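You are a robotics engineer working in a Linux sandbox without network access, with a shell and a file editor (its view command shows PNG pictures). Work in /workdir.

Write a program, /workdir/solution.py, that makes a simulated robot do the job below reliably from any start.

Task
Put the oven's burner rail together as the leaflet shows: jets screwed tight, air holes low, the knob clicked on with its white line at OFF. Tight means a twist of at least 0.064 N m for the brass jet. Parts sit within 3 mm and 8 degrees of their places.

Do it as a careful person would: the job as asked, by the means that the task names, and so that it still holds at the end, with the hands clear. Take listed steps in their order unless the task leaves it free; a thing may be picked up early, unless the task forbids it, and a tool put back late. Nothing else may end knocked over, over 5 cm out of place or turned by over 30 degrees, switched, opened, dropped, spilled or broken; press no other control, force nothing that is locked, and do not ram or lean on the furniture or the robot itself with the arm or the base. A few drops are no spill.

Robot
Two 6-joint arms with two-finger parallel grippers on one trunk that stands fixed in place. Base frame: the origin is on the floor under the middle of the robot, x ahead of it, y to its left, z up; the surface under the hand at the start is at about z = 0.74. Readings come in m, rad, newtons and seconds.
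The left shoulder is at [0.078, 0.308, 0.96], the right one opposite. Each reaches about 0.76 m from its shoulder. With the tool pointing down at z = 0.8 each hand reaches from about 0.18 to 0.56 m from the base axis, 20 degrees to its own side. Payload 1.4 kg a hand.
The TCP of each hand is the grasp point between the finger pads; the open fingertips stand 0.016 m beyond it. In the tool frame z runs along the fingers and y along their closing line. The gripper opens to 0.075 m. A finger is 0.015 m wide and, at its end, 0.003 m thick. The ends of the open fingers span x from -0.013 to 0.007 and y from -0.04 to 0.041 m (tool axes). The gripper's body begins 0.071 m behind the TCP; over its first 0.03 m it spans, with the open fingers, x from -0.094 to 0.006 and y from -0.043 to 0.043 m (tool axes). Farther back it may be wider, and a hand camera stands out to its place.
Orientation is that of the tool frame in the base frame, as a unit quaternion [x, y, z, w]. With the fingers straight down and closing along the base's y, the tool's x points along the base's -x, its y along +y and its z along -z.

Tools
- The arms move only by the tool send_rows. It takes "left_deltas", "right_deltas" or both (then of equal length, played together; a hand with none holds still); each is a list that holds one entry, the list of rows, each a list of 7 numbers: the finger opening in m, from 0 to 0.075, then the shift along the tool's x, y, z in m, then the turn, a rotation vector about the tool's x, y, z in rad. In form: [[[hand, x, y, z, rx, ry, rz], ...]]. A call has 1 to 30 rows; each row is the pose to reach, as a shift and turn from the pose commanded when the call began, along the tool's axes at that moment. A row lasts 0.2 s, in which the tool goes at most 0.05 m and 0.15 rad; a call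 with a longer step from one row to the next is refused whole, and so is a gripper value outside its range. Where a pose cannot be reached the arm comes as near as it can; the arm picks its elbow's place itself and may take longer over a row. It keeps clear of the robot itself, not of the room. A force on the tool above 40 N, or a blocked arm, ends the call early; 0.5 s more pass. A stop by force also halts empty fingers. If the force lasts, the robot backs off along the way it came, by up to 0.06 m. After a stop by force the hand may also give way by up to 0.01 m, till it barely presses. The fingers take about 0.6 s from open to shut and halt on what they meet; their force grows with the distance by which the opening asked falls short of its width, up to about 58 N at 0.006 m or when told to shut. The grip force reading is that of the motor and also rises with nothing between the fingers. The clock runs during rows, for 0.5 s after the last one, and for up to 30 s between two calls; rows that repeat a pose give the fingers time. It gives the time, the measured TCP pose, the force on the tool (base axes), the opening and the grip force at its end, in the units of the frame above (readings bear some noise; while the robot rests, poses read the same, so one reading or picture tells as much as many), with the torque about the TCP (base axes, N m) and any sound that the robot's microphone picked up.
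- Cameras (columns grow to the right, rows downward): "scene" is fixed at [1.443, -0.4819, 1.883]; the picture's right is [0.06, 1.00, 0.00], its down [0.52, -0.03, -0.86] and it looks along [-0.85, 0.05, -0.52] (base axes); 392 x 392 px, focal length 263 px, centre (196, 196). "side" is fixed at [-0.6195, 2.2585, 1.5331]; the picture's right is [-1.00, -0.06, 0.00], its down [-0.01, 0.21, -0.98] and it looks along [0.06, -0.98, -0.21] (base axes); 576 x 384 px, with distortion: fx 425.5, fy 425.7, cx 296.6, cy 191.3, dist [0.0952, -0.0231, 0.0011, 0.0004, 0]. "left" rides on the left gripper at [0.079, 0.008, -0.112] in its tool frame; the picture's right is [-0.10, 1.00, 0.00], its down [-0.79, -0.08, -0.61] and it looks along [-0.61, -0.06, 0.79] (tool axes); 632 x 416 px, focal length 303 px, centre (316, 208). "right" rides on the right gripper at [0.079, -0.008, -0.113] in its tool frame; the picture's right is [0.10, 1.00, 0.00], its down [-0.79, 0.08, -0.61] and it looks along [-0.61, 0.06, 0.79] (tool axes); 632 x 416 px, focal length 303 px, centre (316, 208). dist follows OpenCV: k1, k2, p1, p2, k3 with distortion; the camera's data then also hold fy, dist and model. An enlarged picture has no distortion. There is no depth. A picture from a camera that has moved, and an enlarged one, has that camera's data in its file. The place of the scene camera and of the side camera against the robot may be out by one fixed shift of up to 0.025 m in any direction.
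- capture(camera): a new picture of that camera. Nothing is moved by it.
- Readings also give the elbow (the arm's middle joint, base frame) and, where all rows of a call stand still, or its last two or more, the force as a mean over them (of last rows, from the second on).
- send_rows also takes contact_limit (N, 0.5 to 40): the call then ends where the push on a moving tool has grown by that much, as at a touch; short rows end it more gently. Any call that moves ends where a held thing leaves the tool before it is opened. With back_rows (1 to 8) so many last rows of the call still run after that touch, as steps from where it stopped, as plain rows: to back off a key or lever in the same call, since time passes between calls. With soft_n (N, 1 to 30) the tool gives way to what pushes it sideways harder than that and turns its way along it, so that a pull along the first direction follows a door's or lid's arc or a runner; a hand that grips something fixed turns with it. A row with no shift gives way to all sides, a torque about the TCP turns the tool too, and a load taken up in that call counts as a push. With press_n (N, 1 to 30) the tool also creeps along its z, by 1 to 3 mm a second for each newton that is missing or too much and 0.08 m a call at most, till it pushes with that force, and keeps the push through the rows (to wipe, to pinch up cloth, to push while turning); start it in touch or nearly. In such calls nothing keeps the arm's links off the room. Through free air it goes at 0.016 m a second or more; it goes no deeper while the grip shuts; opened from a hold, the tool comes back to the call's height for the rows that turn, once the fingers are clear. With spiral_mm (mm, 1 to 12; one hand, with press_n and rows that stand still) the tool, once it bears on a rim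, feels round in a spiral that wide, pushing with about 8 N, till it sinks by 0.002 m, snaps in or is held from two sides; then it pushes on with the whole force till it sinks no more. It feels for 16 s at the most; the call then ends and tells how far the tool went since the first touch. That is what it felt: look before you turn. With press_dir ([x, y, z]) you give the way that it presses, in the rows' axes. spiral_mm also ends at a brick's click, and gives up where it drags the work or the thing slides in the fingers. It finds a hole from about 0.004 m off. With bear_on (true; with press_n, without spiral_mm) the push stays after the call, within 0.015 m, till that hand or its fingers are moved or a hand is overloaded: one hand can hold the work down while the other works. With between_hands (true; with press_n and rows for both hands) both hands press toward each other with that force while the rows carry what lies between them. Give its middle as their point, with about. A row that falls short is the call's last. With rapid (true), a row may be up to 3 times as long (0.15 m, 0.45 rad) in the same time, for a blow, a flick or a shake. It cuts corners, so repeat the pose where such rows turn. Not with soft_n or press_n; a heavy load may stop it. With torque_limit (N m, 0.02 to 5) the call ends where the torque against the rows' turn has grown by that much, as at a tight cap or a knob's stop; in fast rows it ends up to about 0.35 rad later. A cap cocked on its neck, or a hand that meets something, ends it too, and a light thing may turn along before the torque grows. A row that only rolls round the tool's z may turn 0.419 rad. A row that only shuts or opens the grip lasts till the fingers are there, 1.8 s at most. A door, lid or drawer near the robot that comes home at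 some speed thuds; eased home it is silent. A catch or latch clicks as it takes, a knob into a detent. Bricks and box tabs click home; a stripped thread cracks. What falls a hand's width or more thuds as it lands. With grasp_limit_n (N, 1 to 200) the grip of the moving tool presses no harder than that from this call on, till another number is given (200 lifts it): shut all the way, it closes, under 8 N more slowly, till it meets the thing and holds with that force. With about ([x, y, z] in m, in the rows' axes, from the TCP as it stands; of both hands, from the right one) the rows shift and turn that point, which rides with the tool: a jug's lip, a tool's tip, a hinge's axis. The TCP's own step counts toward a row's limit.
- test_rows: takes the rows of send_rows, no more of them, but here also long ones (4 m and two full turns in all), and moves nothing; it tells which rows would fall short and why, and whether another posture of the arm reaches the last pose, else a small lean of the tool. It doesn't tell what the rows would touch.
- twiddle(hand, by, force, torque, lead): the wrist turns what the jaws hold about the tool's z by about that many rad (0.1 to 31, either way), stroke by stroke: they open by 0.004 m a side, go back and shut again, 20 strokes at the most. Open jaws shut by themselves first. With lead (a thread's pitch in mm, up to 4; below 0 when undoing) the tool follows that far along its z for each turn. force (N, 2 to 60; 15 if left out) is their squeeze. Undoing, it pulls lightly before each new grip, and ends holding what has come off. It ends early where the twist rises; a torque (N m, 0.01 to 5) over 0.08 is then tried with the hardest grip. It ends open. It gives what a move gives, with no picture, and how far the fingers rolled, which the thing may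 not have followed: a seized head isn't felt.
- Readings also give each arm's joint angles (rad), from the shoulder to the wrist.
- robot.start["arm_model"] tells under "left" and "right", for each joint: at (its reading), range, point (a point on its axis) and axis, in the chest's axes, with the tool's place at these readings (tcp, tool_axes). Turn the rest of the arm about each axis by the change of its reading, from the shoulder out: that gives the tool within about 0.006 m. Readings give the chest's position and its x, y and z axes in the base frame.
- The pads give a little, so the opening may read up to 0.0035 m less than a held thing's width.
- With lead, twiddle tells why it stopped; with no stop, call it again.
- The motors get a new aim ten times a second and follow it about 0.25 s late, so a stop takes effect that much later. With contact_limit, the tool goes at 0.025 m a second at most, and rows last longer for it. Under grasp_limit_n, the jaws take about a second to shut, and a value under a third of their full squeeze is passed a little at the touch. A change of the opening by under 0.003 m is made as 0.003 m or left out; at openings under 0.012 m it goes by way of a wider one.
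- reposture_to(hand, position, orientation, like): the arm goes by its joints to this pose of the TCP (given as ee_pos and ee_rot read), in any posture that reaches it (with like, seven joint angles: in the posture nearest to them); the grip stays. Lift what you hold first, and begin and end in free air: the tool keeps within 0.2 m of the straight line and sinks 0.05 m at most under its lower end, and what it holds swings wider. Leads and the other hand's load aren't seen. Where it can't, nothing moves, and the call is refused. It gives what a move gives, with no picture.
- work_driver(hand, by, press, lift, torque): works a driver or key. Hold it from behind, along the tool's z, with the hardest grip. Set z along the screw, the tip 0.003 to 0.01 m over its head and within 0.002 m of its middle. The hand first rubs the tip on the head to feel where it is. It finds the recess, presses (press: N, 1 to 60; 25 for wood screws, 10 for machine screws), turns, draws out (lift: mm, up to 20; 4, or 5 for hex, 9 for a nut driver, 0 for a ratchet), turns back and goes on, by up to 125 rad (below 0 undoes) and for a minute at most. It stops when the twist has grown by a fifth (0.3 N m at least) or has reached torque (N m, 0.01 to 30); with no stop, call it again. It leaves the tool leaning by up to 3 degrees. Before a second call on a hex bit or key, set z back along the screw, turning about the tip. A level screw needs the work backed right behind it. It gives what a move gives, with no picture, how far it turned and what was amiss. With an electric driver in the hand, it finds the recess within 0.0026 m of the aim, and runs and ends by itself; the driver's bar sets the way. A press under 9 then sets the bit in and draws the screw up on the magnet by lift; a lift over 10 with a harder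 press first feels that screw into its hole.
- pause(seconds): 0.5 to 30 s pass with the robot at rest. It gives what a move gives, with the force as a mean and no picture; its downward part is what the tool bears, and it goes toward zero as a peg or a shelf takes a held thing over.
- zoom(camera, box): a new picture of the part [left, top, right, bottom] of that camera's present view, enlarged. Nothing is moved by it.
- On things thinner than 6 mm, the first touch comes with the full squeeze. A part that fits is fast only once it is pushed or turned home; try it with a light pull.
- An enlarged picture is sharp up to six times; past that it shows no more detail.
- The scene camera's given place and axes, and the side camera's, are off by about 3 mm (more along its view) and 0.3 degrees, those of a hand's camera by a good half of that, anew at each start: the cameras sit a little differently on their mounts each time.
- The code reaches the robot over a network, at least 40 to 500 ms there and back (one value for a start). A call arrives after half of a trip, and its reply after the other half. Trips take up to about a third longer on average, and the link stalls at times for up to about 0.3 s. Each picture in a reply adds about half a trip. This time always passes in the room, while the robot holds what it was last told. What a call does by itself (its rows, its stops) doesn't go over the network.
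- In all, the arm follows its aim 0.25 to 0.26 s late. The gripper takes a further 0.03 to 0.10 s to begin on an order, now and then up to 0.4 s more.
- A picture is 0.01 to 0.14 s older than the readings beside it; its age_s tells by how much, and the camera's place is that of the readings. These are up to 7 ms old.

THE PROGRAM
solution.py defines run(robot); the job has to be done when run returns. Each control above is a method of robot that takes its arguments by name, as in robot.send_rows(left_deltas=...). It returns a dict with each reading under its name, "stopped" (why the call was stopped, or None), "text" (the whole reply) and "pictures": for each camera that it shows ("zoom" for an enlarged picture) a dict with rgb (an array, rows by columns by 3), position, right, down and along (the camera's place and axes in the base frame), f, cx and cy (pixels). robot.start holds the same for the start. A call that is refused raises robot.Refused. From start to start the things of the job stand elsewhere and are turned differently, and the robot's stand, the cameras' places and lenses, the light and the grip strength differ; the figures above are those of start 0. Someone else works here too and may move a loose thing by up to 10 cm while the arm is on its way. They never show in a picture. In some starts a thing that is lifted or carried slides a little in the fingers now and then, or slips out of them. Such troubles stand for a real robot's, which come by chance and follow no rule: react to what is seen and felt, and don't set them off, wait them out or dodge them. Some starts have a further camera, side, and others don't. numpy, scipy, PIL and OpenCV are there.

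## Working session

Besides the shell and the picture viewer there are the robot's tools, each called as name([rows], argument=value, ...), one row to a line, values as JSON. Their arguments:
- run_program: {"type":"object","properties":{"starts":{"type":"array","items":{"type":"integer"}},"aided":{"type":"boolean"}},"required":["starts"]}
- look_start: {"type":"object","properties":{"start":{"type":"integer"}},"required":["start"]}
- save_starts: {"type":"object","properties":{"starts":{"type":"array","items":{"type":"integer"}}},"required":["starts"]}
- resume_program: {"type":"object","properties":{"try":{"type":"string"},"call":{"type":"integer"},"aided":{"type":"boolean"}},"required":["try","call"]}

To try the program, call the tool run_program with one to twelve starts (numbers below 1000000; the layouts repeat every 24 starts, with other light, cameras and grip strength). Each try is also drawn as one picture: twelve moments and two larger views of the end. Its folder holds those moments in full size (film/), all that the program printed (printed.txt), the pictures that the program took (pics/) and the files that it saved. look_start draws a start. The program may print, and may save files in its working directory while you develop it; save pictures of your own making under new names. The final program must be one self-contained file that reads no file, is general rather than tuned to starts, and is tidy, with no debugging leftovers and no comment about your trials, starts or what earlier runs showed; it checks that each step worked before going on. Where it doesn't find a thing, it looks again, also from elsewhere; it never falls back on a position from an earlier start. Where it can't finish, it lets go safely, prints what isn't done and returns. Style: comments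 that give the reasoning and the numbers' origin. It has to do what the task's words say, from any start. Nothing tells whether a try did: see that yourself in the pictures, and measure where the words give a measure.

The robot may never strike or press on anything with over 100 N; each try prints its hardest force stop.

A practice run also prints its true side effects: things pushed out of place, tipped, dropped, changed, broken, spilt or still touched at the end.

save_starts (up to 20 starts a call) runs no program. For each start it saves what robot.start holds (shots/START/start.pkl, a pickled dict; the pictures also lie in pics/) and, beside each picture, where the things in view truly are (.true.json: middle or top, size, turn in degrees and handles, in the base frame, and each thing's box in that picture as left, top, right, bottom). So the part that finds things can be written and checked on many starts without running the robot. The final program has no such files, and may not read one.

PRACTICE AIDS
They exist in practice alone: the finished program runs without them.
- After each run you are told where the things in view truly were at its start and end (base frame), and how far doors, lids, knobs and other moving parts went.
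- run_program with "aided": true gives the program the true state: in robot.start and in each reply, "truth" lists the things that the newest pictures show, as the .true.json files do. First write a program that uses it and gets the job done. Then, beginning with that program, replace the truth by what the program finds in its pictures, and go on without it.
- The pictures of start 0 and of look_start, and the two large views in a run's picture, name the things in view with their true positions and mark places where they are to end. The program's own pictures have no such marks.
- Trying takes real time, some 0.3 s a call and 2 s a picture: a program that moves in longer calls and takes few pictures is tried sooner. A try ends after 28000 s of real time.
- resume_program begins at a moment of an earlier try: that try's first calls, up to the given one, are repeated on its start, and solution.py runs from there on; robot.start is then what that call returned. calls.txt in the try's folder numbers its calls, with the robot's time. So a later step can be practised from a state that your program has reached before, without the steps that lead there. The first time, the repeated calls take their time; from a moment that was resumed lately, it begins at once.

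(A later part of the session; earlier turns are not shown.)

```bash
cd /workdir; cat src/c_view.py src/d_arm.py
```

```text
# ---------------------------------------------------------------------------- seeing

RAY = np.geomspace(0.7, 110, 30)[:, None, None] * MM   # where a line of sight is tested


class View:
    """A picture with the true place of its camera, as well as that is known."""

    def __init__(self, picture, eye, hand, opening):
        self.rgb, self.eye, self.hand, self.opening = picture["rgb"], eye, hand, opening
        self.f, self.centre = picture["f"], np.array([picture["cx"], picture["cy"]]) - 0.5
        self.extent = np.array(self.rgb.shape[1::-1])
        # In logarithms a step of colour is as high in shadow as in light; the 20 grey
        # levels keep the grain of black areas from counting.
        self.log = np.log(self.rgb.astype(np.float32) + 20)
        self.blurs = {}

    def blurred(self, sigma):
        if sigma not in self.blurs:
            self.blurs[sigma] = cv2.GaussianBlur(self.log, (0, 0), sigma)
        return self.blurs[sigma]

    def pixels(self, X):
        d = self.eye.inv() @ X
        return self.centre + self.f * d[..., :2] / np.maximum(d[..., 2:], MM)

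    def pixel_size(self, point):
        return max((point - self.eye.p) @ self.eye.R[:, 2], 0.03) / self.f

    def rays(self, u):
        return np.concatenate([(u - self.centre) / self.f, np.ones(u.shape[:-1] + (1,))], -1) @ self.eye.R.T

    def on_plane(self, u, z):
        rays = self.rays(u)
        return self.eye.p + rays * (z - self.eye.p[2]) / np.minimum(rays[..., 2:], -1e-3)

    def sample(self, image, u):
        u = u.astype(np.float32)
        return cv2.remap(image, u[..., 0], u[..., 1], cv2.INTER_LINEAR, borderMode=cv2.BORDER_REPLICATE)

    def open_to(self, X, others=()):
        """Which points are in the picture and hidden neither by the fingers nor by others."""
        u = self.pixels(X)
        seen = ((u > 4) & (u < self.extent - 5)).all(-1) & ~behind_hand(self.hand.inv() @ X, self.hand.inv() @ self.eye.p, self.opening)
        sight = X + RAY * unit(self.eye.p - X)
        for shape, pose in others:
            near = np.linalg.norm(sight - pose @ shape.mid, axis=-1) < shape.size
            hidden = np.zeros(near.shape, bool)
            hidden[near] = shape.gap(pose.inv() @ sight[near]) < -0.1 * MM
            seen &= ~hidden.any(0)
        return seen

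    def outline(self, shape, pose, others=(), spacing=7):
        """Visible edge points in the shape's frame, their pixels and their normals in the picture."""
        step = spacing * self.pixel_size(pose @ shape.mid)
        points, tangents = shape.edges(pose.inv() @ self.eye.p, step)
        X = pose @ points
        u = self.pixels(X)
        run = self.pixels(pose @ (points + tangents * step / spacing)) - u
        keep = self.open_to(X, [(shape, pose), *others]) & (np.linalg.norm(run, axis=1) > 0.2)
        return points[keep], u[keep], unit(run[keep])[:, ::-1] * (1, -1)

    def find_edges(self, u, normals, reach):
        """Offset along each normal to the best edge within reach pixels, and that edge's height."""
        s = np.arange(-reach - 2, reach + 2.1, 0.5)
        image, profile = self.blurred(0.9 if reach < 7 else 1.6), 0
        for aside in (-2, 0, 2):
            at = (u + aside * normals[:, ::-1] * (1, -1))[:, None] + s[:, None] * normals[:, None]
            profile = profile + self.sample(image, at) / 3
        rise, s = np.linalg.norm(profile[:, 4:] - profile[:, :-4], axis=2), s[2:-2]
        a, b, c = rise[:, :-2], rise[:, 1:-1], rise[:, 2:]
        merit = np.sqrt(b) * ((b >= a) & (b > c)) * np.exp(-0.5 * (s[1:-1] / (0.8 * reach)) ** 2)
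        k = np.arange(len(u)), merit.argmax(1)
        offset = s[1:-1][k[1]] + 0.25 * (a - c)[k] / np.minimum((a - 2 * b + c)[k], -1e-9)
        return offset, b[k] * (merit[k] > 0)

    def edge_field(self, scale):
        """Direction of the edges at 1/scale of the size, as a complex number of the doubled
        angle (so that light-dark and dark-light count alike), of length near 1 on a clear edge."""
        small = cv2.resize(self.log, None, fx=1 / scale, fy=1 / scale, interpolation=cv2.INTER_AREA)
        small = cv2.GaussianBlur(small, (0, 0), 0.9)
        g = (cv2.Sobel(small, -1, 1, 0) + 1j * cv2.Sobel(small, -1, 0, 1)) / 8
        return ((g * g).sum(2) / ((np.abs(g) ** 2).sum(2) + 0.05 ** 2)).astype(np.complex64)


def search(view, shape, guesses, spread, radius, grain, others):
    """Slide the outline of each guess over the picture, up to radius (m) from where it is
    expected, in steps of grain (m). Gives the guesses moved to their best match, best first."""
    mid = guesses[0] @ shape.mid
    scale = max(1.0, grain / view.pixel_size(mid))
    n = int(radius / view.pixel_size(mid) / scale) + 1
    field = np.pad(view.edge_field(scale), n + 2)
    ranked, prior = [], np.linalg.inv(spread[:3, :3])
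    for guess in guesses:
        _, u, normals = view.outline(shape, guess, others, spacing=2.5 * scale)
        total = np.zeros((2 * n + 1, 2 * n + 1), np.complex64)
        for (col, row), normal in zip(np.round((u + 0.5) / scale - 0.5).astype(int) + 2, normals):
            total += field[row:row + 2 * n + 1, col:col + 2 * n + 1] * np.complex64(complex(*normal) ** -2)
        row, col = np.unravel_index(total.real.argmax(), total.shape)
        mid = guess @ shape.mid
        ray = view.rays(view.pixels(mid) + scale * np.array([col - n, row - n]))
        there = view.eye.p + ray * (ray @ prior @ (mid - view.eye.p)) / (ray @ prior @ ray)   # the likeliest point on it
        ranked.append((total.real.max() / (len(u) + 8), guess.shifted(there - mid)))
    return [pose for _, pose in sorted(ranked, key=lambda entry: -entry[0])]


class Fit:
    """A measured pose, its covariance, and the share of the outline that lies on edges."""

    def __init__(self, pose, cov=None, match=0.0, count=0):
        self.pose, self.cov, self.match, self.count = pose, cov, match, count


def fit(views, shape, guess, spread, reach, others=()):
    """Draw the outline of a shape onto the edges in the views, starting within reach (m) of
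    them. spread is the covariance of the guess; it holds what the pictures can't tell."""
    pose, prior = guess, np.linalg.inv(spread)
    for shrink in (1, 0.7, 0.5, 0.35, 0.2, 0.1, 0.1):
        rows = []
        for view in views:
            points, u, normals = view.outline(shape, pose, others)
            if len(points):
                size = view.pixel_size(pose @ shape.mid)
                within = int(np.clip(reach * shrink / size, 3, 40))
                offset, height = view.find_edges(u, normals, within)
                slopes = [((view.pixels(pose.nudged(e) @ points) - u) * normals).sum(1) / 1e-5 for e in 1e-5 * np.eye(6)]
                # Neighbouring points share their errors (0.4 px of grain, 0.12 mm of shape),
                # so each is given three times that.
                error = np.full(len(u), np.hypot(0.4, 0.12 * MM / size))
                rows.append(np.column_stack([*slopes, offset, height, error, np.maximum(within / 4, error)]))
        if sum(map(len, rows)) < 12:
            return Fit(guess)
        rows = np.concatenate(rows)
        A, (offset, height, error, slack) = rows[:, :6], rows[:, 6:].T
        clear = height ** 2 / (height ** 2 + 0.06 ** 2)
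        step = np.zeros(6)
        for _ in range(5):
            weight = clear / (1 + ((offset - A @ step) / (1.5 * slack)) ** 2) ** 2 / (3 * error) ** 2
            cov = np.linalg.inv(A.T * weight @ A + prior)
            step = cov @ (A.T * weight @ offset - prior @ pose.minus(guess))
        pose = pose.nudged(step)
    match = np.mean(clear * np.exp(-0.5 * ((offset - A @ step) / (1.5 * error)) ** 2))
    # A thing of another size fits too, at another distance; so a long way from the guess counts against it.
    way = pose.minus(guess)
    return Fit(pose, cov, match - 0.01 * max(way @ prior @ way - 6, 0), len(rows))


def locate(views, shape, guesses, spread, radius, others=()):
    """The best Fit of a shape within radius (m) of some guesses; the first view leads."""
    grain = max(0.5 * MM, shape.size / 70)
    fits = [fit(views[:1], shape, pose, spread, 3.5 * grain, others)
            for pose in search(views[0], shape, guesses, spread, radius, grain, others)[:3]]
    best = max(fits, key=lambda f: f.match)
    return fit(views, shape, best.pose, spread, 1.5 * MM, others) if shape is RAIL else best


def spread_of(shift_mm, turn_deg, axes=np.eye(3)):
    """A covariance from standard deviations along and about some axes."""
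    Q = np.kron(np.eye(2), axes)
    return Q @ np.diag(np.r_[np.ones(3) * shift_mm * MM, np.ones(3) * turn_deg * DEG] ** 2) @ Q.T


def air_hole(view, shape, pose):
    """How dark a spot a tube shows where its air holes should be. Steel looks the same all along
    its length, so a hole is what differs from 7.5 mm up and down."""
    eye = pose.inv() @ view.eye.p
    rim = np.array([level(heading(eye) + a) for a in np.arange(-66, 67, 3) * DEG]) * shape.radius
    X = pose @ (rim + UP * (AIR_HOLE + np.array([-7.5, 7.5, -1.5, 0, 1.5])[:, None, None] * MM))
    below, above, *hole = view.sample(view.blurred(0.9), view.pixels(X)).mean(-1)
    dark = np.minimum(below, above) - np.mean(hole, axis=0) - np.abs(below - above)
    seen = view.open_to(X.reshape(-1, 3)).reshape(5, -1).all(0)
    return ndimage.uniform_filter1d(np.maximum(dark, 0) * seen, 5, mode="constant").max()


def white_line(view, shape, pose):
    """How much more green than 3 mm to either side the red knob shows where its white line should be."""
    X = pose @ (np.array([[(x, y, 26.2) for y in range(5, 13)] for x in np.arange(-4.5, 4.6, 0.5)]) * MM)
    green = view.sample(view.blurred(0.9), view.pixels(X))[..., 1]
    seen = view.open_to(X.reshape(-1, 3), [(shape, pose)]).reshape(green.shape).all(0)
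    # Doubled, since the line is often in the hand's shadow.
    return 2 * max(((green[6:-6] - np.maximum(green[:-12], green[12:])) * seen).mean(1).max(), 0)


def mark_vote(view, shape, pose):
    """1 if a part's mark clearly shows where this pose has it, -1 if at the other end, else 0."""
    if shape.flip is None:
        return 0
    here, there = ((white_line if shape is KNOB else air_hole)(view, shape, p) for p in (pose, pose @ shape.flip))
    return int(np.sign(here - there)) * (max(here, there) > 0.2 + 2 * min(here, there))


@functools.lru_cache(8)
def colours(view):
    """Masks of a whole picture. Yellowness (log green - log blue) is the same all over the wood,
    in light and shade: 0.25 above that of the grey gripper. Brass lies 0.4 higher still."""
    log = cv2.GaussianBlur(np.log(view.rgb.astype(np.float32) + 8), (0, 0), 1.0)
    red, yellow, light = log[..., 0] - log[..., 1], log[..., 1] - log[..., 2], log[..., 1]
    u = np.mgrid[2:view.extent[0]:4, 2:view.extent[1]:4].T
    far = view.eye.p + 0.3 * unit(view.rays(u)).reshape(-1, 3)
    hand = behind_hand(view.hand.inv() @ far, view.hand.inv() @ view.eye.p, view.opening).reshape(u.shape[:2])
    hand = cv2.resize(hand.astype(np.uint8), tuple(view.extent)) > 0
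    above_grey = yellow - np.median(yellow[hand])
    wood = (above_grey > 0.1) & (above_grey < 0.5) & ~hand
    wood |= not wood.any()
    red, yellow, light = (x - np.median(x[wood]) for x in (red, yellow, light))
    clear = ~ndimage.binary_dilation(hand, iterations=6)
    glare = (view.rgb[..., 0] > 240) & (above_grey > 0.03) & (yellow < 0)   # overexposed wood loses its colour
    return {"wood": ((np.abs(yellow) < 0.11) & (np.abs(red) < 0.15) | glare) & ~hand, "clear": clear,
            "brass": (yellow > 0.22) & (red < 0.45), "red": (red > 0.4) & (yellow < 0.15),
            "grey": (yellow < -0.11) & (red < 0.1) & (light < -0.25)}


def silhouette(view, solids, pose, rim):
    """Mask of a thing in a picture, widened by rim (m)."""
    mask = np.zeros(view.rgb.shape[:2], np.uint8)
    for solid in solids:
        X = pose @ solid.skin()
        if ((view.eye.inv() @ X)[:, 2] > 0.02).all():
            hull = cv2.convexHull(view.pixels(X).astype(np.int32))
            cv2.fillConvexPoly(mask, hull, 1)
            cv2.polylines(mask, [hull], True, 1, 1 + int(2 * rim / view.pixel_size(X.mean(0))))
    return mask > 0


def blobs(view, colour, things, sizes):
    """The pixels of each patch of a colour that no known thing explains, that lies among wood
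    or known things, and that is from sizes[0] to sizes[1] (m) long."""
    masks = colours(view)
    known = erased = np.zeros(view.rgb.shape[:2], bool)
    for shape, pose in things:
        known = known | silhouette(view, shape.solids, pose, 5 * MM)
        # On the rail's dark plate, brass and red still stand out.
        erased = erased | silhouette(view, shape.solids[shape is RAIL and colour != "grey":], pose, 5 * MM)
    mask = ndimage.binary_closing(masks[colour] & masks["clear"] & ~erased, iterations=2)
    labels, count = ndimage.label(ndimage.binary_opening(ndimage.binary_fill_holes(mask)))
    for label in range(1, count + 1):
        blob = labels == label
        u = np.argwhere(blob)[:, ::-1].astype(float)
        point = view.on_plane(u.mean(0), TABLE + 0.02)
        length = np.ptp(u, axis=0).max() * view.pixel_size(point)
        if sizes[0] < length < sizes[1] and 0.1 < point[0] < 0.85 and -0.55 < point[1] < 0.75:
            around = ndimage.binary_dilation(blob, iterations=8) & ~ndimage.binary_dilation(blob, iterations=3) & masks["clear"]
            if not things or (masks["wood"] | known)[around].mean() > 0.5:
                yield u


def mouths(view, things, least):
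    """Pixels at which the dark bore of an upright tube may show. Steel mirrors the wood, so colour
    doesn't find it; but redrawn as seen from above, the bore is a dark circle of known size. least: the
    share of that circle that must be an edge from dark to light."""
    cell, bore = 1.5 * MM, 9.4 * MM
    X = np.array([0.12, -0.5, TABLE + 0.06]) + cell * np.moveaxis(np.mgrid[:450, :800, :1][..., 0], 0, -1)
    u = view.pixels(X)
    clear = colours(view)["clear"].copy()
    for shape, pose in things:
        if shape is not RAIL:
            clear &= ~silhouette(view, shape.solids, pose, 3 * MM)
    flat = view.sample(view.blurred(0.9), u).mean(-1)
    slope = np.array(np.gradient(flat))
    slope /= np.hypot(np.hypot(*slope), 0.04)
    offsets = np.mgrid[-9:10, -9:10] * cell
    ring = np.exp(-0.5 * ((np.hypot(*offsets) - bore) / (0.6 * cell)) ** 2)
    score = sum(cv2.filter2D(g, -1, ring * d / bore / ring.sum()) for g, d in zip(slope, offsets))
    score *= view.sample(clear.astype(np.float32), u) * ((u > 0) & (u < view.extent)).all(-1)
    peaks = (score > least) & (score == ndimage.maximum_filter(score, 15))
    return u[peaks]


def lying_at(shape, rests, spot):
    """The poses in which a part may rest at a spot: every 10 degrees of heading, where that shows."""
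    return [shape.resting(spot, turn(UP * a) @ turn(EY * (np.pi / 2 - rise)) @ turn(UP * spin)) for rise, spin in rests
            for a in ([0] if shape.round and abs(rise) > 1.5 else np.arange(0, 180 if shape in TUBES else 360, 10) * DEG)]
< truncated lines 275-280 >
...ils its aim before it
# overcomes its friction, and how far it sags (rad), with the hand 0.3 m and 0.6 m from the shoulder.
STIFFNESS = np.array([80, 80, 80, 10, 10, 10])
PLAY = np.array([[5, 17, 14, 10, 10, 9], [6, 25, 18, 15, 12, 10]]) * 1e-3
SAG = np.array([[0, 2.5, 3.5, -1, 0, 0], [0, 3.3, 6.5, -1, 0, 0]]) * 1e-3
# A shake's first swing, in units of the play. Signs and sizes are such that the TCP stays nearly still.
SWING = np.array([2.3, 1.85, -2.4, 2.4, 2.3, 2.3])


class Mishap(Exception):
    """A step didn't work out; the job looks again and tries anew."""


def pointing(azimuth, tilt):
    """Hand orientation: fingers tilted from straight down toward the azimuth, with the
    camera on the opposite side and the closing line level."""
    return turn(UP * azimuth) @ turn(-EY * tilt) @ np.diag([-1.0, 1.0, -1.0])


class Kinematics:
    """The arm of arm_model: a yaw joint, three parallel pitch joints, a side swing, a roll."""

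    def __init__(self, start, side):
        model, chest = start["arm_model"][side], np.array(start["chest position"])
        self.at, self.limits = np.array(model["at"])[JOINTS], np.array(model["range"])[JOINTS]
        self.points, self.axes = np.array(model["point"])[JOINTS] + chest, unit(np.array(model["axis"])[JOINTS])
        self.tool = Pose(model["tcp"] + chest, Rotation.from_matrix(np.array(model["tool_axes"]).T).as_matrix())
        self.base, pitch, swing, roll = self.points[0], self.axes[1], self.axes[4], self.axes[5]
        self.out = np.cross(pitch, UP)
        wrist = self.points[5] + roll * ((self.points[4] - self.points[5]) @ roll)
        self.wrist = self.tool.inv() @ wrist
        # The pitch joints work in one plane; there, points are written as up + i * outward.
        flat = [(x - self.base) @ (UP + 1j * self.out) for x in (*self.points[1:4], wrist)]
        self.shoulder, self.links = flat[0], np.diff(flat)
        self.frame = np.array([pitch, swing, np.cross(pitch, swing)]).T
        self.roll_sign = np.sign(self.frame[:, 2] @ roll)
        self.swing_zero = np.arcsin(self.roll_sign * roll @ pitch)
        self.to_frame = self.tool.R.T @ turn(swing * self.swing_zero) @ self.frame

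    def forward(self, q):
        """The tool's pose and its Jacobian."""
        chain, axes, points = Pose(), [], []
        for axis, point, R in zip(self.axes, self.points, turn(self.axes * (q - self.at)[:, None])):
            axes.append(chain.R @ axis)
            points.append(chain @ point)
            chain = chain @ Pose(point - R @ point, R)
        pose = chain @ self.tool
        return pose, np.vstack([np.cross(axes, pose.p - points).T, np.transpose(axes)])

    def inverse(self, pose):
        """Joint angles for a pose, elbow up; None if it is too far."""
        w = pose @ self.wrist - self.base
        yaw = wrap(heading(w) - heading(self.out))
        M = self.frame.T @ turn(-yaw * UP) @ pose.R @ self.to_frame
        pitch, swing, roll = np.arctan2(-M[1, 2], M[2, 2]), np.arcsin(np.clip(M[0, 2], -1, 1)), np.arctan2(-M[0, 1], M[0, 0])
        a, b, c = self.links
        target = w[2] + 1j * np.hypot(w[0], w[1]) - c * np.exp(1j * pitch) - self.shoulder
        cos = (abs(target) ** 2 - abs(a) ** 2 - abs(b) ** 2) / (2 * abs(a) * abs(b))
        if abs(cos) > 1:
            return None
        elbow = np.arccos(cos) - np.angle(b / a)
        shoulder = np.angle(target / (a + b * np.exp(1j * elbow)))
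        q = self.at + (yaw * self.axes[0, 2], shoulder, elbow, pitch - shoulder - elbow, swing - self.swing_zero, roll * self.roll_sign)
        q[5] = wrap(q[5])
        return q

    def leeway(self, q):
        """Angle to the nearest joint limit. The controller falls short with the elbow under
        0.4 rad from straight; the last two bounds were fitted to where test_rows finds that the
        arm would meet the robot's body."""
        if q is None:
            return -1.0
        return min((q - self.limits[:, 0]).min(), (self.limits[:, 1] - q).min(), (q[2] - 0.4) / 2,
                   2.6 - q[2], 2.6 - q[:3] @ (1, 0.6, 0.65))

    def within_limits(self, q):
        return np.clip(q, self.limits[:, 0] + 0.01, self.limits[:, 1] - 0.01)


class Calibration:
    """Kalman filter for how far each hand truly is from its readings, and for where the rail
    lies. The rail lies level on the table, so each sight of it tells about both."""

    # Per arm: joint offsets, their change per rad, the pitch joints' sag, a shift of the tool.
    PRIOR = np.r_[np.array([0.7, 1.5, 1.5, 2, 1.5, 3.5]) * DEG, np.full(6, 0.7 * DEG), np.full(3, 1 * DEG), np.full(3, 2 * MM)]
    REST = spread_of(1.5, 0.5)   # what this model leaves unexplained
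    SLOT = {"left": slice(3, 21), "right": slice(21, 39)}

    def __init__(self):
        self.state = np.zeros(39)
        self.cov = np.diag(np.r_[0, 0, 0, self.PRIOR, self.PRIOR] ** 2)
        self.rail, self.sighted = None, set()

    def basis(self, arm, q):
        pose, J = arm.kin.forward(q)
        bend = np.cumsum(q[1:4])
        sag = np.r_[np.sin(bend[0]) - 0.5, np.sin(bend[1]) - 0.9, np.tanh(3 * (2.7 - bend[2]))]
        return np.hstack([J, J * (q - (0.3, 0.5, 1.5, 0.8, 1.6, 0)), J[:, 1:4] * sag, np.vstack([pose.R, np.zeros((3, 3))])])

    def error(self, arm, q):
        return self.basis(arm, q) @ self.state[self.SLOT[arm.side]]

    def release_rail(self, pose):
        """The rail has moved to about this pose."""
        self.rail = Pose((*pose.p[:2], TABLE), turn(UP * heading(pose.R[:, 0])))
        self.cov[:3], self.cov[:, :3] = 0, 0
        self.cov[:3, :3] = np.diag([0.05, 0.05, 0.3]) ** 2

    def observe(self, arm, seen):
        """Take in a Fit of the rail from the arm's present pose."""
        self.sighted.add(arm.side)
        if self.rail is None:
            self.release_rail(seen.pose)
        lever = np.eye(6)
        lever[:3, 3:] = np.cross(seen.pose.p - arm.pose.p, np.eye(3))
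        H = np.zeros((6, len(self.state)))
        H[:, self.SLOT[arm.side]] = lever @ self.basis(arm, arm.q)
        H[(0, 1, 5), (0, 1, 2)] = -1
        noise = seen.cov + lever @ self.REST @ lever.T
        miss = self.rail.minus(seen.pose)
        if miss @ np.linalg.solve(H @ self.cov @ H.T + noise, miss) > 30:
            self.release_rail(seen.pose)
            miss = self.rail.minus(seen.pose)
        gain = self.cov @ H.T @ np.linalg.inv(H @ self.cov @ H.T + noise)
        self.state += gain @ miss
        self.cov -= gain @ H @ self.cov
        self.rail = self.rail.nudged(np.r_[self.state[:2], 0, 0, 0, self.state[2]])
        self.state[:3] = 0


class Arm:
    """One arm, moved in true poses; `read` and `aim` are in the motors' own terms."""

    def __init__(self, robot, side, calibration):
        self.robot, self.side, self.calibration = robot, side, calibration
        self.kin = Kinematics(robot.start, side)
        self.snapped = False   # whether a click has been heard
        self.take(robot.start)
        self.aim, self.grip = self.read, 0.075
        self.load, self.trim = 0.0, np.zeros(6)   # weight in the fingers (N); what SAG has been seen to leave out
        picture = robot.start["pictures"][side]
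        self.mount = self.read.inv() @ camera_pose(picture)
        self.lens = {key: picture[key] for key in ("f", "cx", "cy")} | {"rgb": picture["rgb"]}

    def take(self, reply):
        self.reply = reply
        self.snapped |= "snap" in reply.get("text", "")
        self.read = Pose(reply[self.side + "_ee_pos"], Rotation.from_quat(reply[self.side + "_ee_rot"]).as_matrix())
        self.q = np.array(reply[self.side + "_joint angles"])[JOINTS]
        self.opening = reply[self.side + "_opening"]
        self.force = np.array(reply[self.side + "_contact_force"])
        self.torque = np.array(reply[self.side + "_torque"])

    @property
    def pose(self):
        return self.read.nudged(self.calibration.error(self, self.q))

    def joints_for(self, pose):
        """Readings at which the hand truly has this pose; None if out of reach."""
        q = self.kin.inverse(pose)
        for _ in range(2):
            if q is not None:
                q = self.kin.inverse(pose.nudged(-self.calibration.error(self, q)))
        return q

    def reach(self, pose):
        q = self.joints_for(pose)
        if q is None:
            raise Mishap("the way is out of reach")
        return self.kin.within_limits(q)

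    def pose_at(self, q):
        return self.kin.forward(q)[0].nudged(self.calibration.error(self, q))

    def send(self, aims, **options):
        """Play rows that go through these aims. Gives whether the torque limit ended them."""
        for first in range(0, len(aims), 30):
            chunk = aims[first:first + 30]
            steps = [self.aim.inv() @ aim for aim in chunk]
            rows = [[self.grip, *step.p.tolist(), *turn_vector(step.R).tolist()] for step in steps]
            try:
                reply = self.robot.send_rows(**{self.side + "_deltas": [rows]}, **options)
            except self.robot.Refused as refusal:
                raise Mishap(f"rows were refused: {refusal}") from None
            self.take(reply)
            self.aim = chunk[-1]
            stop = reply["stopped"] or "out of reach" in reply["text"] and "the arm fell short"
            if stop:
                self.aim_anew()
                if "torque grew" in stop:
                    return True
                raise Mishap(stop)
        return False

    def aim_anew(self):
        """Rows count from the robot's aim, and after a stop that lies some degrees from the
        reading. A move to where the hand already is makes it known again."""
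        self.aim = self.read
        with contextlib.suppress(self.robot.Refused):
            self.take(self.robot.reposture_to(hand=self.side, position=self.read.p.tolist(), like=self.reply[self.side + "_joint angles"],
                                              orientation=Rotation.from_matrix(self.read.R).as_quat().tolist()))

    def aims_for(self, qs, step=0.04):
        """Aims for a row of joint vectors, with more put in where a row would be too long."""
        # The model is tied to the readings here, so that its small errors drop out.
        here = self.kin.inverse(self.aim)
        aims, last, last_q = [], self.aim, self.q if here is None else here
        for q in map(self.kin.within_limits, qs):
            far = self.kin.forward(q)[0].minus(last)
            n = int(max(np.linalg.norm(far[:3]) / step, np.linalg.norm(far[3:]) / 0.125)) + 1
            aims += [self.kin.forward(last_q + (q - last_q) * k / n)[0] for k in range(1, n + 1)]
            last, last_q = aims[-1], q
        return aims

    def braced(self, q, push=0.0):
        """The joints' aims that hold them at q while the pads push down with a force (N), and
        their play there. An aim that merely lay lower would swing the soft wrist aside."""
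        pose, J = self.kin.forward(q)
        far = np.clip(np.linalg.norm((pose.p - self.kin.base)[:2]) / 0.3 - 1, 0, 1)
        force = UP * (self.load - push)
        lead = J.T @ np.r_[force, np.cross(pose.R @ PAD, force)] / STIFFNESS
        return q + lead - self.trim - (1 - far, far) @ SAG, (1 - far, far) @ PLAY

    def follow(self, qs, push=0.0, **options):
        """Go through joint vectors, each joint's aim leading by what its friction holds it back.
        A downward push (N) is taken off again at the end."""
        leads = 0.85 * np.clip(np.diff([self.kin.inverse(self.read), *qs], axis=0) / 0.004, -1, 1)
        aims = [self.braced(q, push) for q in qs] + [self.braced(qs[-1])] * (2 if push else 1)
        return self.send(self.aims_for([q + play * leads[min(k, len(qs) - 1)] for k, (q, play) in enumerate(aims)]), **options)

    def straight(self, goal, step=0.02, start=None):
        """Joint vectors along the straight way to a true pose."""
        start = start or self.pose
        way = goal.minus(start)
        n = int(max(np.linalg.norm(way[:3]) / step, np.linalg.norm(way[3:]) / 0.12)) + 1
        return [self.reach(start.nudged(way * k / n)) for k in range(1, n + 1)]

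    def settle(self, goal, across=np.inf, height=np.inf):
        """Come to rest at a true pose in free air; try again while more than across or height (m) off.
        Friction would leave the hand up to 10 mm short. Aims that swing to and fro by a little more
        than the play, and less each time, centre the joints to about a millimetre."""
        for _ in range(4):
            *way, q = self.straight(goal, 0.012)
            aim, play = self.braced(q)
            swings = [aim + play * (SWING + (1.15 * np.sign(SWING) - SWING) * k / 7) * (-1) ** k for k in range(8) for _ in range(2)]
            self.send(self.aims_for([self.braced(x)[0] for x in way] + [aim, *swings, aim]))
            off = self.pose.p - goal.p
            DEBUG('settle', self, goal, q)
            self.trim += 0.25 * np.clip(self.kin.inverse(self.read) - q, -0.02, 0.02)
            if np.hypot(*off[:2]) < across and abs(off[2]) < height:
                break

    def press(self, stages):
        """Push down through stages of (true pose, force in N). The shake lets the joints give way to
        whatever guides the part. The push is taken off at the end, so nothing springs when the fingers open."""
        qs = []
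        for pose, push in stages:
            aim, play = self.braced(self.reach(pose), push)
            qs += [aim + 0.85 * play * SWING * sign for sign in (1, 1, -1, -1)]
        rest = self.braced(self.reach(pose))[0]
        self.send(self.aims_for([*qs, aim, aim, rest, rest]))

    def set_grip(self, opening, force=None):
        self.grip = float(opening)
        return self.send([self.aim], **({"grasp_limit_n": force} if force else {}))

    def view_from(self, pose):
        """What a picture from this true pose would cover; it has no pixels of its own."""
        return View(self.lens, pose @ self.mount, pose, self.opening)

    def look(self, point=None, radius=None):
        """A picture: whole, or enlarged to show radius (m) about a point."""
        if point is None:
            picture = self.robot.capture(camera=self.side)["pictures"][self.side]
        else:
            whole = self.view_from(self.pose)
            # Past six times an enlargement shows no more detail.
            half = whole.extent / 2 * np.clip(radius / whole.pixel_size(point) / (whole.extent[1] / 2), 1 / 6, 1)
            mid = np.clip(whole.pixels(point), half, whole.extent - half)
            box = np.round(np.r_[mid - half, mid + half]).astype(int).tolist()
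            picture = self.robot.zoom(camera=self.side, box=box)["pictures"]["zoom"]
        return View(picture, self.pose @ self.mount, self.pose, self.opening)


def camera_pose(picture):
    axes = np.array([picture["right"], picture["down"], picture["along"]]).T
    return Pose(picture["position"], Rotation.from_matrix(axes).as_matrix())
```

```bash
cd /workdir; head -12 src/d_arm.py; cat src/e_world.py src/f_planner.py
```

```text
# ---------------------------------------------------------------------------- the arms

JOINTS = [0, 1, 3, 4, 5, 6]      # entry 2 of the seven readings never moves
# Measured on the arm: the joints' springs (N m/rad); how far each joint trails its aim before it
# overcomes its friction, and how far it sags (rad), with the hand 0.3 m and 0.6 m from the shoulder.
STIFFNESS = np.array([80, 80, 80, 10, 10, 10])
PLAY = np.array([[5, 17, 14, 10, 10, 9], [6, 25, 18, 15, 12, 10]]) * 1e-3
SAG = np.array([[0, 2.5, 3.5, -1, 0, 0], [0, 3.3, 6.5, -1, 0, 0]]) * 1e-3
# A shake's first swing, in units of the play. Signs and sizes are such that the TCP stays nearly still.
SWING = np.array([2.3, 1.85, -2.4, 2.4, 2.3, 2.3])


# ---------------------------------------------------------------------------- what is where

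class Part:
    def __init__(self, shape, pose):
        self.shape, self.pose = shape, pose
        self.seat = None
        self.votes = int(shape.flip is None)   # how many more views have borne the pose out than its flip

    @property
    def mid(self):
        return self.pose @ self.shape.mid

    def count(self, vote):
        self.votes = int(np.clip(self.votes + vote, -2, 2))


class World:
    """The rail, the parts, and a map of whatever else stands on the table."""

    CELL = 0.01
    CORNER = np.array([0.0, -0.7, TABLE])
    GRID = CORNER + CELL * np.moveaxis(np.mgrid[:95, :155, :34], 0, -1)

    def __init__(self, calibration):
        self.calibration, self.parts = calibration, []
        self.empty = np.zeros(self.GRID.shape[:3], bool)
        self.clutter = np.ones(self.GRID.shape[:3])   # distance from those other things
        self.table = None   # the hull of where the things first stood, which is table for sure

    @property
    def rail(self):
        return self.calibration.rail

    def things(self, but=None):
        parts = [(part.shape, part.pose) for part in self.parts if part is not but]
        return parts if self.rail is None or but is RAIL else [(RAIL, self.rail), *parts]

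    def floor(self, point):
        """Height of what a part at this place lies on: the table or the rail."""
        column = np.r_[point[:2], TABLE] + UP * np.arange(40)[:, None] * MM
        return column[np.flatnonzero(np.r_[True, RAIL.gap(self.rail.inv() @ column[1:]) <= 0])[-1], 2]

    def carve(self, views):
        """Where a line of sight ends on wood or on a known thing, it has met nothing else.
        Things stand on the table, so all above such a line is empty as well."""
        low = self.GRID[:, :, :18]
        for view in views:
            masks = colours(view)
            known = np.any([silhouette(view, shape.solids, pose, 7 * MM) for shape, pose in self.things()], axis=0)
            free = ndimage.binary_erosion(ndimage.binary_opening(~(masks["wood"] | known)) == 0, iterations=4) & masks["clear"]
            col, row = np.moveaxis(np.clip(view.pixels(low), 0, view.extent - 1).astype(int), -1, 0)
            self.empty[:, :, :18] |= free[row, col]
        # The leaflet behind the rail leans back by 35 degrees; 2 cells in 5 allow for 22 of them.
        behind = (self.GRID[1:, :, 0, 0] > self.rail.p[0]) & (np.abs(self.GRID[1:, :, 0, 1] - self.rail.p[1]) < 0.3)
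        for k in range(1, self.empty.shape[2]):
            self.empty[:, :, k] |= self.empty[:, :, k - 1]
            self.empty[1:, :, k] |= self.empty[:-1, :, k] & behind & (k > 2 and k % 5 in (1, 3))
        # Nearer or farther right than all the things, the table soon ends, and floor would pass for clutter.
        points = np.concatenate([pose @ shape.skin for shape, pose in self.things()])[:, :2]
        inward = (self.GRID[..., :2] > np.minimum(points.min(0), self.rail.p[:2] - (0, 0.25))).all(-1)
        solid = ndimage.binary_opening(~self.empty & inward, np.ones((2, 2, 1)))
        self.table = Delaunay(points)
        self.clutter = (ndimage.distance_transform_edt(~solid) - 0.5) * self.CELL

    def rooms(self, X, needs):
        """How much more room than they need these points have: from the table, the clutter and each thing."""
        cells = np.clip(np.round((X - self.CORNER) / self.CELL).astype(int), 0, np.array(self.clutter.shape) - 1)
        rooms = [(X[:, 2] - TABLE - needs).min(), (self.clutter[tuple(cells.T)] - needs).min()]
        for shape, pose in self.things():
            near = (np.linalg.norm(X - pose @ shape.mid, axis=1) < shape.size + 0.04) & (X[:, 2] < pose.p[2] + shape.height + 0.06)
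            if near.any():
                rooms.append((shape.gap(pose.inv() @ X[near]) - needs[near]).min())
        return np.array(rooms)

    def hand_rooms(self, hand, opening, load=None):
        points, needs = hand_skin(round(opening / MM))
        if load is not None:
            points, needs = np.r_[points, load], np.r_[needs, np.zeros(len(load))]
        return self.rooms(hand @ points, needs)

    def bare_spots(self, but=None):
        """Points of the table, and how far each is from any thing."""
        points = self.GRID[::2, ::2, 0].reshape(-1, 3)
        room = self.clutter[::2, ::2, 0].ravel() * (self.table.find_simplex(points[:, :2]) >= 0)
        for shape, pose in self.things(but):
            room = np.minimum(room, shape.gap(pose.inv() @ (points + UP * 8 * MM)))
        return points, room


# ---------------------------------------------------------------------------- choosing poses

AZIMUTHS = np.arange(-180, 180, 15) * DEG
TILTS = np.array([-45, -38, -32, -20, -10, 0, 10, 20, 28, 35, 40, 45, 52, 58]) * DEG
STROKE_STEP = 7 * DEG
SPARE = 18 * MM    # the fingers open this much wider than a part
MOVE = 4.0         # the cost of one more pick and place, against 0 to 1 for a cramped pose


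def opening_for(width):
    return min(width + SPARE, 0.075)


def tilt_of(hand):
    return np.arctan2(-hand.R[2, 0], -hand.R[2, 2])


class Seat:
    """Where a part belongs on the rail. foot: where it rests when put on. guide: how far the stud,
    jet, tube or shaft then reaches into it. home: where it ends, if it is driven on from there."""

    def __init__(self, name, shape, foot, guide, home=None, base=None):
        self.name, self.shape, self.foot, self.guide, self.base = name, shape, foot, guide, base
        self.home = foot if home is None else home
        self.part, self.done, self.misses = None, False, 0

    def pose(self, rail):
        return rail @ Pose(self.home if self.done else self.foot)


class Hold:
    """A part in a hand: its pose in the tool frame, and its width between the fingers."""

    def __init__(self, arm, part, pose, width):
        self.arm, self.part, self.shape, self.pose, self.width = arm, part, part.shape, pose, width

    def key(self):
        """Holds with the same key lead to the same hand poses."""
        axes = self.pose.R[:, 2 if self.shape.round else 1:]
        return (self.arm.side, *np.round(axes.ravel() * 20), *np.round(self.pose.p / (3 * MM)))


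class Planner:
    """Finds hand poses that are in reach and clear of everything, and ranks them by a cost."""

    def __init__(self, world, arms):
        self.world, self.arms = world, arms
        self.troubled = []   # (arm, joint vector) at which something has gone wrong

    def cost(self, arm, hand, opening, rise=0.0):
        """inf for a pose that can't be taken, or can't be reached from rise (m) above."""
        if hand.p[0] < 0.205 or arm.kin.leeway(arm.kin.inverse(hand)) < -0.1:   # nearer, the hand meets the trunk
            return np.inf
        q = arm.joints_for(hand)
        leeway = arm.kin.leeway(q)
        if leeway > 0.05 and rise:
            leeway = min(leeway, arm.kin.leeway(arm.joints_for(hand.shifted(UP * rise))) + 0.02)
        if leeway <= 0.05:
            return np.inf
        rooms = self.world.hand_rooms(hand, opening)
        if rooms.min() < 0:
            return np.inf
        trouble = sum(max(1.5 - 2.5 * np.abs(q - bad).max(), 0) for user, bad in self.troubled if user is arm)
        # At a tilt of 20 degrees the camera sees under what the hand holds, and still looks down on it.
        return ((np.maximum(1 - rooms / 0.015, 0) ** 2).sum() + max(1 - leeway / 0.25, 0) + trouble
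                + 0.5 * abs(tilt_of(hand) - 20 * DEG) + 0.1 * abs(q[5]))

    def allows(self, arm, hand, opening):
        """A looser test, for a pose that was planned and has since been corrected by sight."""
        return arm.kin.leeway(arm.joints_for(hand)) > 0.01 and self.world.hand_rooms(hand, opening)[1:].min() > -2 * MM

    def picks(self, part):
        """(cost, hand pose, Hold) for the ways to pick a part up, cheapest first."""
        shape, pose, best = part.shape, part.pose, {}
        standing, floor = abs(elevation(pose)) > 75 * DEG, max((pose @ shape.skin)[:, 2].min(), TABLE)
        for height, width, across in shape.holds:
            # The closing line is level, and square to the part's axis.
            if standing and across is None:
                azimuths = AZIMUTHS
            elif standing or across is None:
                azimuths = heading(np.cross(pose.R @ across, UP) if standing else pose.R[:, 2]) + np.array([0, np.pi])
            else:
                continue
            for arm, azimuth, tilt in itertools.product(self.arms, azimuths, TILTS):
                R = pointing(azimuth, tilt)
                hand = Pose(pose @ (UP * height) - R @ PAD, R)
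                hand = hand.shifted(UP * max(floor + 3.5 * MM - (hand @ TIPS)[:, 2].min(), 0))
                cost = self.cost(arm, hand, opening_for(width), clearing(hand, part))
                hold = Hold(arm, part, hand.inv() @ pose, width)
                cost += 0.5 * (across is None and not shape.round)   # the knob's skirt is a narrow hold
                if cost < best.get(hold.key(), (np.inf,))[0]:
                    best[hold.key()] = cost, hand, hold
        return sorted(best.values(), key=lambda pick: pick[0])

    def mounting(self, hold, seat):
        """(cost, hand pose) of the best way to put a held part on its seat; inf if there is none."""
        hands = [self.world.rail @ Pose(seat.foot, turn(UP * a)) @ hold.pose.inv() for a in (AZIMUTHS if hold.shape.round else [0])]
        if not -25 * DEG < tilt_of(hands[0]) < 47 * DEG:
            return np.inf, None
        costs = np.array([self.cost(hold.arm, hand, opening_for(hold.width), seat.guide + 0.03) for hand in hands])
        return costs.min(), hands[costs.argmin()]

    def strokes(self, seat):
        """(arm, hand poses of one clockwise stroke about a jet). An upright hand only rolls; where
        the jet is too far for that, a tilted one swings about it. The longer the stroke the better."""
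        best, point = (0, None, None), self.world.rail @ seat.home + UP * 14 * MM
        for arm, tilt in itertools.product(self.arms, np.array([0, 10, 20, 28, 35, 40, 45]) * DEG):
            axes = [pointing(heading(point - arm.kin.base) - k * STROKE_STEP, tilt) for k in range(-22, 23)]
            hands = [Pose(point - R @ PAD, R) for R in axes]
            costs = np.array([self.cost(arm, hand, opening_for(2 * JET.radius), 0.03) for hand in hands])
            for first, steps in itertools.product(range(len(hands)), range(3, 23)):
                merit = steps / (1 + tilt) / (4 + costs[first:first + steps + 1].max())
                if first + steps < len(hands) and merit > best[0]:
                    best = merit, arm, hands[first:first + steps + 1]
        if not best[0]:
            raise Mishap("no room to turn the " + seat.name)
        return best[1:]

    def spots(self, arm, part, seat, near):
        """(cost, point) for roomy places on the table, from where the work can go on."""
        points, room = self.world.bare_spots(part)
        goal = self.world.rail @ seat.foot
        nearest = min(self.arms, key=lambda other: np.linalg.norm(other.kin.base - goal))
        costs = 2 * np.linalg.norm((points - near)[:, :2], axis=1) + np.maximum(1 - (room - part.shape.size) / 0.06, 0)
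        for user in (arm, nearest):
            # Between 0.28 and 0.42 m from the shoulder a hand can tilt both ways.
            costs += 8 * np.maximum(np.abs(np.linalg.norm((points - user.kin.base)[:, :2], axis=1) - 0.35) - 0.07, 0)
        costs[room < part.shape.radius + 0.025] = np.inf
        for _ in range(10):
            k = costs.argmin()
            if np.isfinite(costs[k]):
                yield costs[k], points[k]
            costs[np.linalg.norm(points - points[k], axis=1) < 0.05] = np.inf

    def settings(self, hold, spot):
        """(cost, hand pose, Part as it would then rest) for the ways to set a held part down at a spot."""
        shape, found = hold.shape, []
        for tilt in TILTS:
            raised = elevation(Pose(R=pointing(0, tilt)) @ hold.pose)
            rest = 90 * DEG if raised > 90 * DEG - shape.lean else 0.0
            if rest or abs(raised - 5 * DEG) < 15 * DEG:
                for azimuth in AZIMUTHS:
                    pose = shape.resting(spot, pointing(azimuth, tilt) @ hold.pose.R)
                    hand, axis = pose @ hold.pose.inv(), pose.R[:, 2]
                    if (hand @ TIPS)[:, 2].min() < spot[2] + 2 * MM:
                        hand = hand.shifted(UP * (spot[2] + 2 * MM - (hand @ TIPS)[:, 2].min()))
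                    cost = self.cost(hold.arm, hand, opening_for(hold.width), 0.04) + 2 * abs(raised - rest)
                    if np.isfinite(cost):
                        fallen = turn(np.cross(axis, UP if rest else level(heading(axis)))) @ pose.R
                        found.append((cost + MOVE * (not rest), hand, Part(shape, shape.resting(spot, fallen))))
        return sorted(found, key=lambda setting: setting[0])

    def goes_on(self, part, seat):
        """Whether the next move could mount this part or, if it lies, stand it up."""
        for _, _, hold in self.picks(part):
            if elevation(part.pose) > 75 * DEG:
                if np.isfinite(self.mounting(hold, seat)[0]):
                    return True
            elif any(elevation(then.pose) > 75 * DEG for _, _, then in self.settings(hold, np.r_[part.mid[:2], TABLE])):
                return True
        return False

    def setting(self, hold, seat, near, bound=np.inf, known=None):
        """(cost, hand pose, resting Part) of the best way to set a held part down, if it is below bound."""
        best, known = (bound, None, None), {} if known is None else known
        for spot_cost, spot in self.spots(hold.arm, hold.part, seat, near):
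            if MOVE + spot_cost >= best[0]:
                break
            for cost, hand, then in self.settings(hold, spot):
                cost += MOVE + spot_cost
                if cost >= best[0]:
                    break
                axes = then.pose.R[:, 2 if hold.shape.round else 1:]
                key = (*spot, *np.round(axes.ravel() * 3))
                if key not in known:
                    known[key] = self.goes_on(then, seat)
                cost += 1.5 * MOVE * (not known[key])
                if cost < best[0]:
                    best = cost, hand, then
        return best

    def plan(self, parts, seat):
        """(hand pose, Hold) for picking up the part that is easiest to bring on toward a seat."""
        picks = sorted((pick for part in parts for pick in self.picks(part)), key=lambda pick: pick[0])
        best, chosen, known = np.inf, None, {}
        for direct in (True, False):
            for cost, hand, hold in picks:
                if cost + MOVE * (not direct) < best:
                    self.world.parts.remove(hold.part)
                    cost += (self.mounting(hold, seat) if direct else self.setting(hold, seat, hold.part.mid, best - cost, known))[0]
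                    self.world.parts.append(hold.part)
                    if cost < best - 1e-6:
                        best, chosen = cost, (hand, hold)
        return chosen

    def lookouts(self, point, distance):
        """(arm, hand pose) from which a point shows beside the fingers, from sides 50 degrees apart."""
        for aside in np.array([0, 50, -50, 100, -100]) * DEG:
            for arm in sorted(self.arms, key=lambda arm: np.linalg.norm(arm.kin.base - point)):
                axes = [pointing(heading(point - arm.kin.base) + aside, tilt * DEG) for tilt in (10, 20, 0, 30, -15, 40)]
                hands = (Pose(point - R[:, 2] * distance, R) for R in axes)
                hand = next((h for h in hands if np.isfinite(self.cost(arm, h, 0.075)) and self.world.hand_rooms(h, 0.075).min() > 0.012), None)
                if hand:
                    yield arm, hand
                    break

    def route(self, arm, goal, load=None):
        """Joint vectors to a pose: up, across as low as leaves 15 mm to spare, and down."""
        start, opening, best = arm.pose, max(arm.grip, arm.opening), (-np.inf, None)
        ends = min(self.world.hand_rooms(pose, opening, load).min() for pose in (start, goal))
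        lowest = min(start.p[2], goal.p[2])
        if load is None and np.linalg.norm(start.p - goal.p) > 0.08:
            lowest = max(lowest, TABLE + 0.11)   # clear of a long tube, should someone have moved one
        for height in np.arange(lowest, TABLE + 0.31, 0.02):
            first, last = raised(arm, start, height), raised(arm, goal, height)
            try:
                up, down, qb = arm.straight(first, 0.025), arm.straight(goal, 0.025, last), arm.reach(last)
            except Mishap:
                continue
            qa = up[-1]
            # Rows of 0.1 rad keep the hand under 0.04 m a row.
            across = list(np.linspace(qa, qb, 2 + int(max(np.abs(qb - qa).max() / 0.11, np.linalg.norm(last.p - first.p) / 0.03))))
            least = [min(self.world.hand_rooms(arm.pose_at(q), opening, load).min() for q in leg) for leg in (across, up + down)]
            spare = min(least[0] - 0.015, least[1] - min(ends, 0.008) + 0.004)
            if spare > best[0]:
                best = spare, up + across + across[-1:] + down
            if spare >= 0:
                break
        if best[0] < -0.015:
            raise Mishap("no clear way for the hand")
        return best[1]


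def clearing(hand, part):
    """How far above its hold a hand must be for its fingertips to clear the part."""
    return max((part.pose @ part.shape.skin)[:, 2].max() + 0.012 - (hand @ TIPS)[:, 2].min(), 0.025)


def raised(arm, pose, height):
    """A pose lifted to a height, and drawn toward the shoulder if it is out of reach up there."""
    if height <= pose.p[2]:
        return pose
    pose = pose.shifted(UP * (height - pose.p[2]))
    inward = level(heading(arm.kin.base - pose.p))
    poses = (pose.shifted(inward * d) for d in (0, 0.01, 0.02, 0.035, 0.05, 0.07, 0.1, -0.02, -0.05))
    return next((p for p in poses if arm.kin.leeway(arm.joints_for(p)) > 0.04), pose)
```

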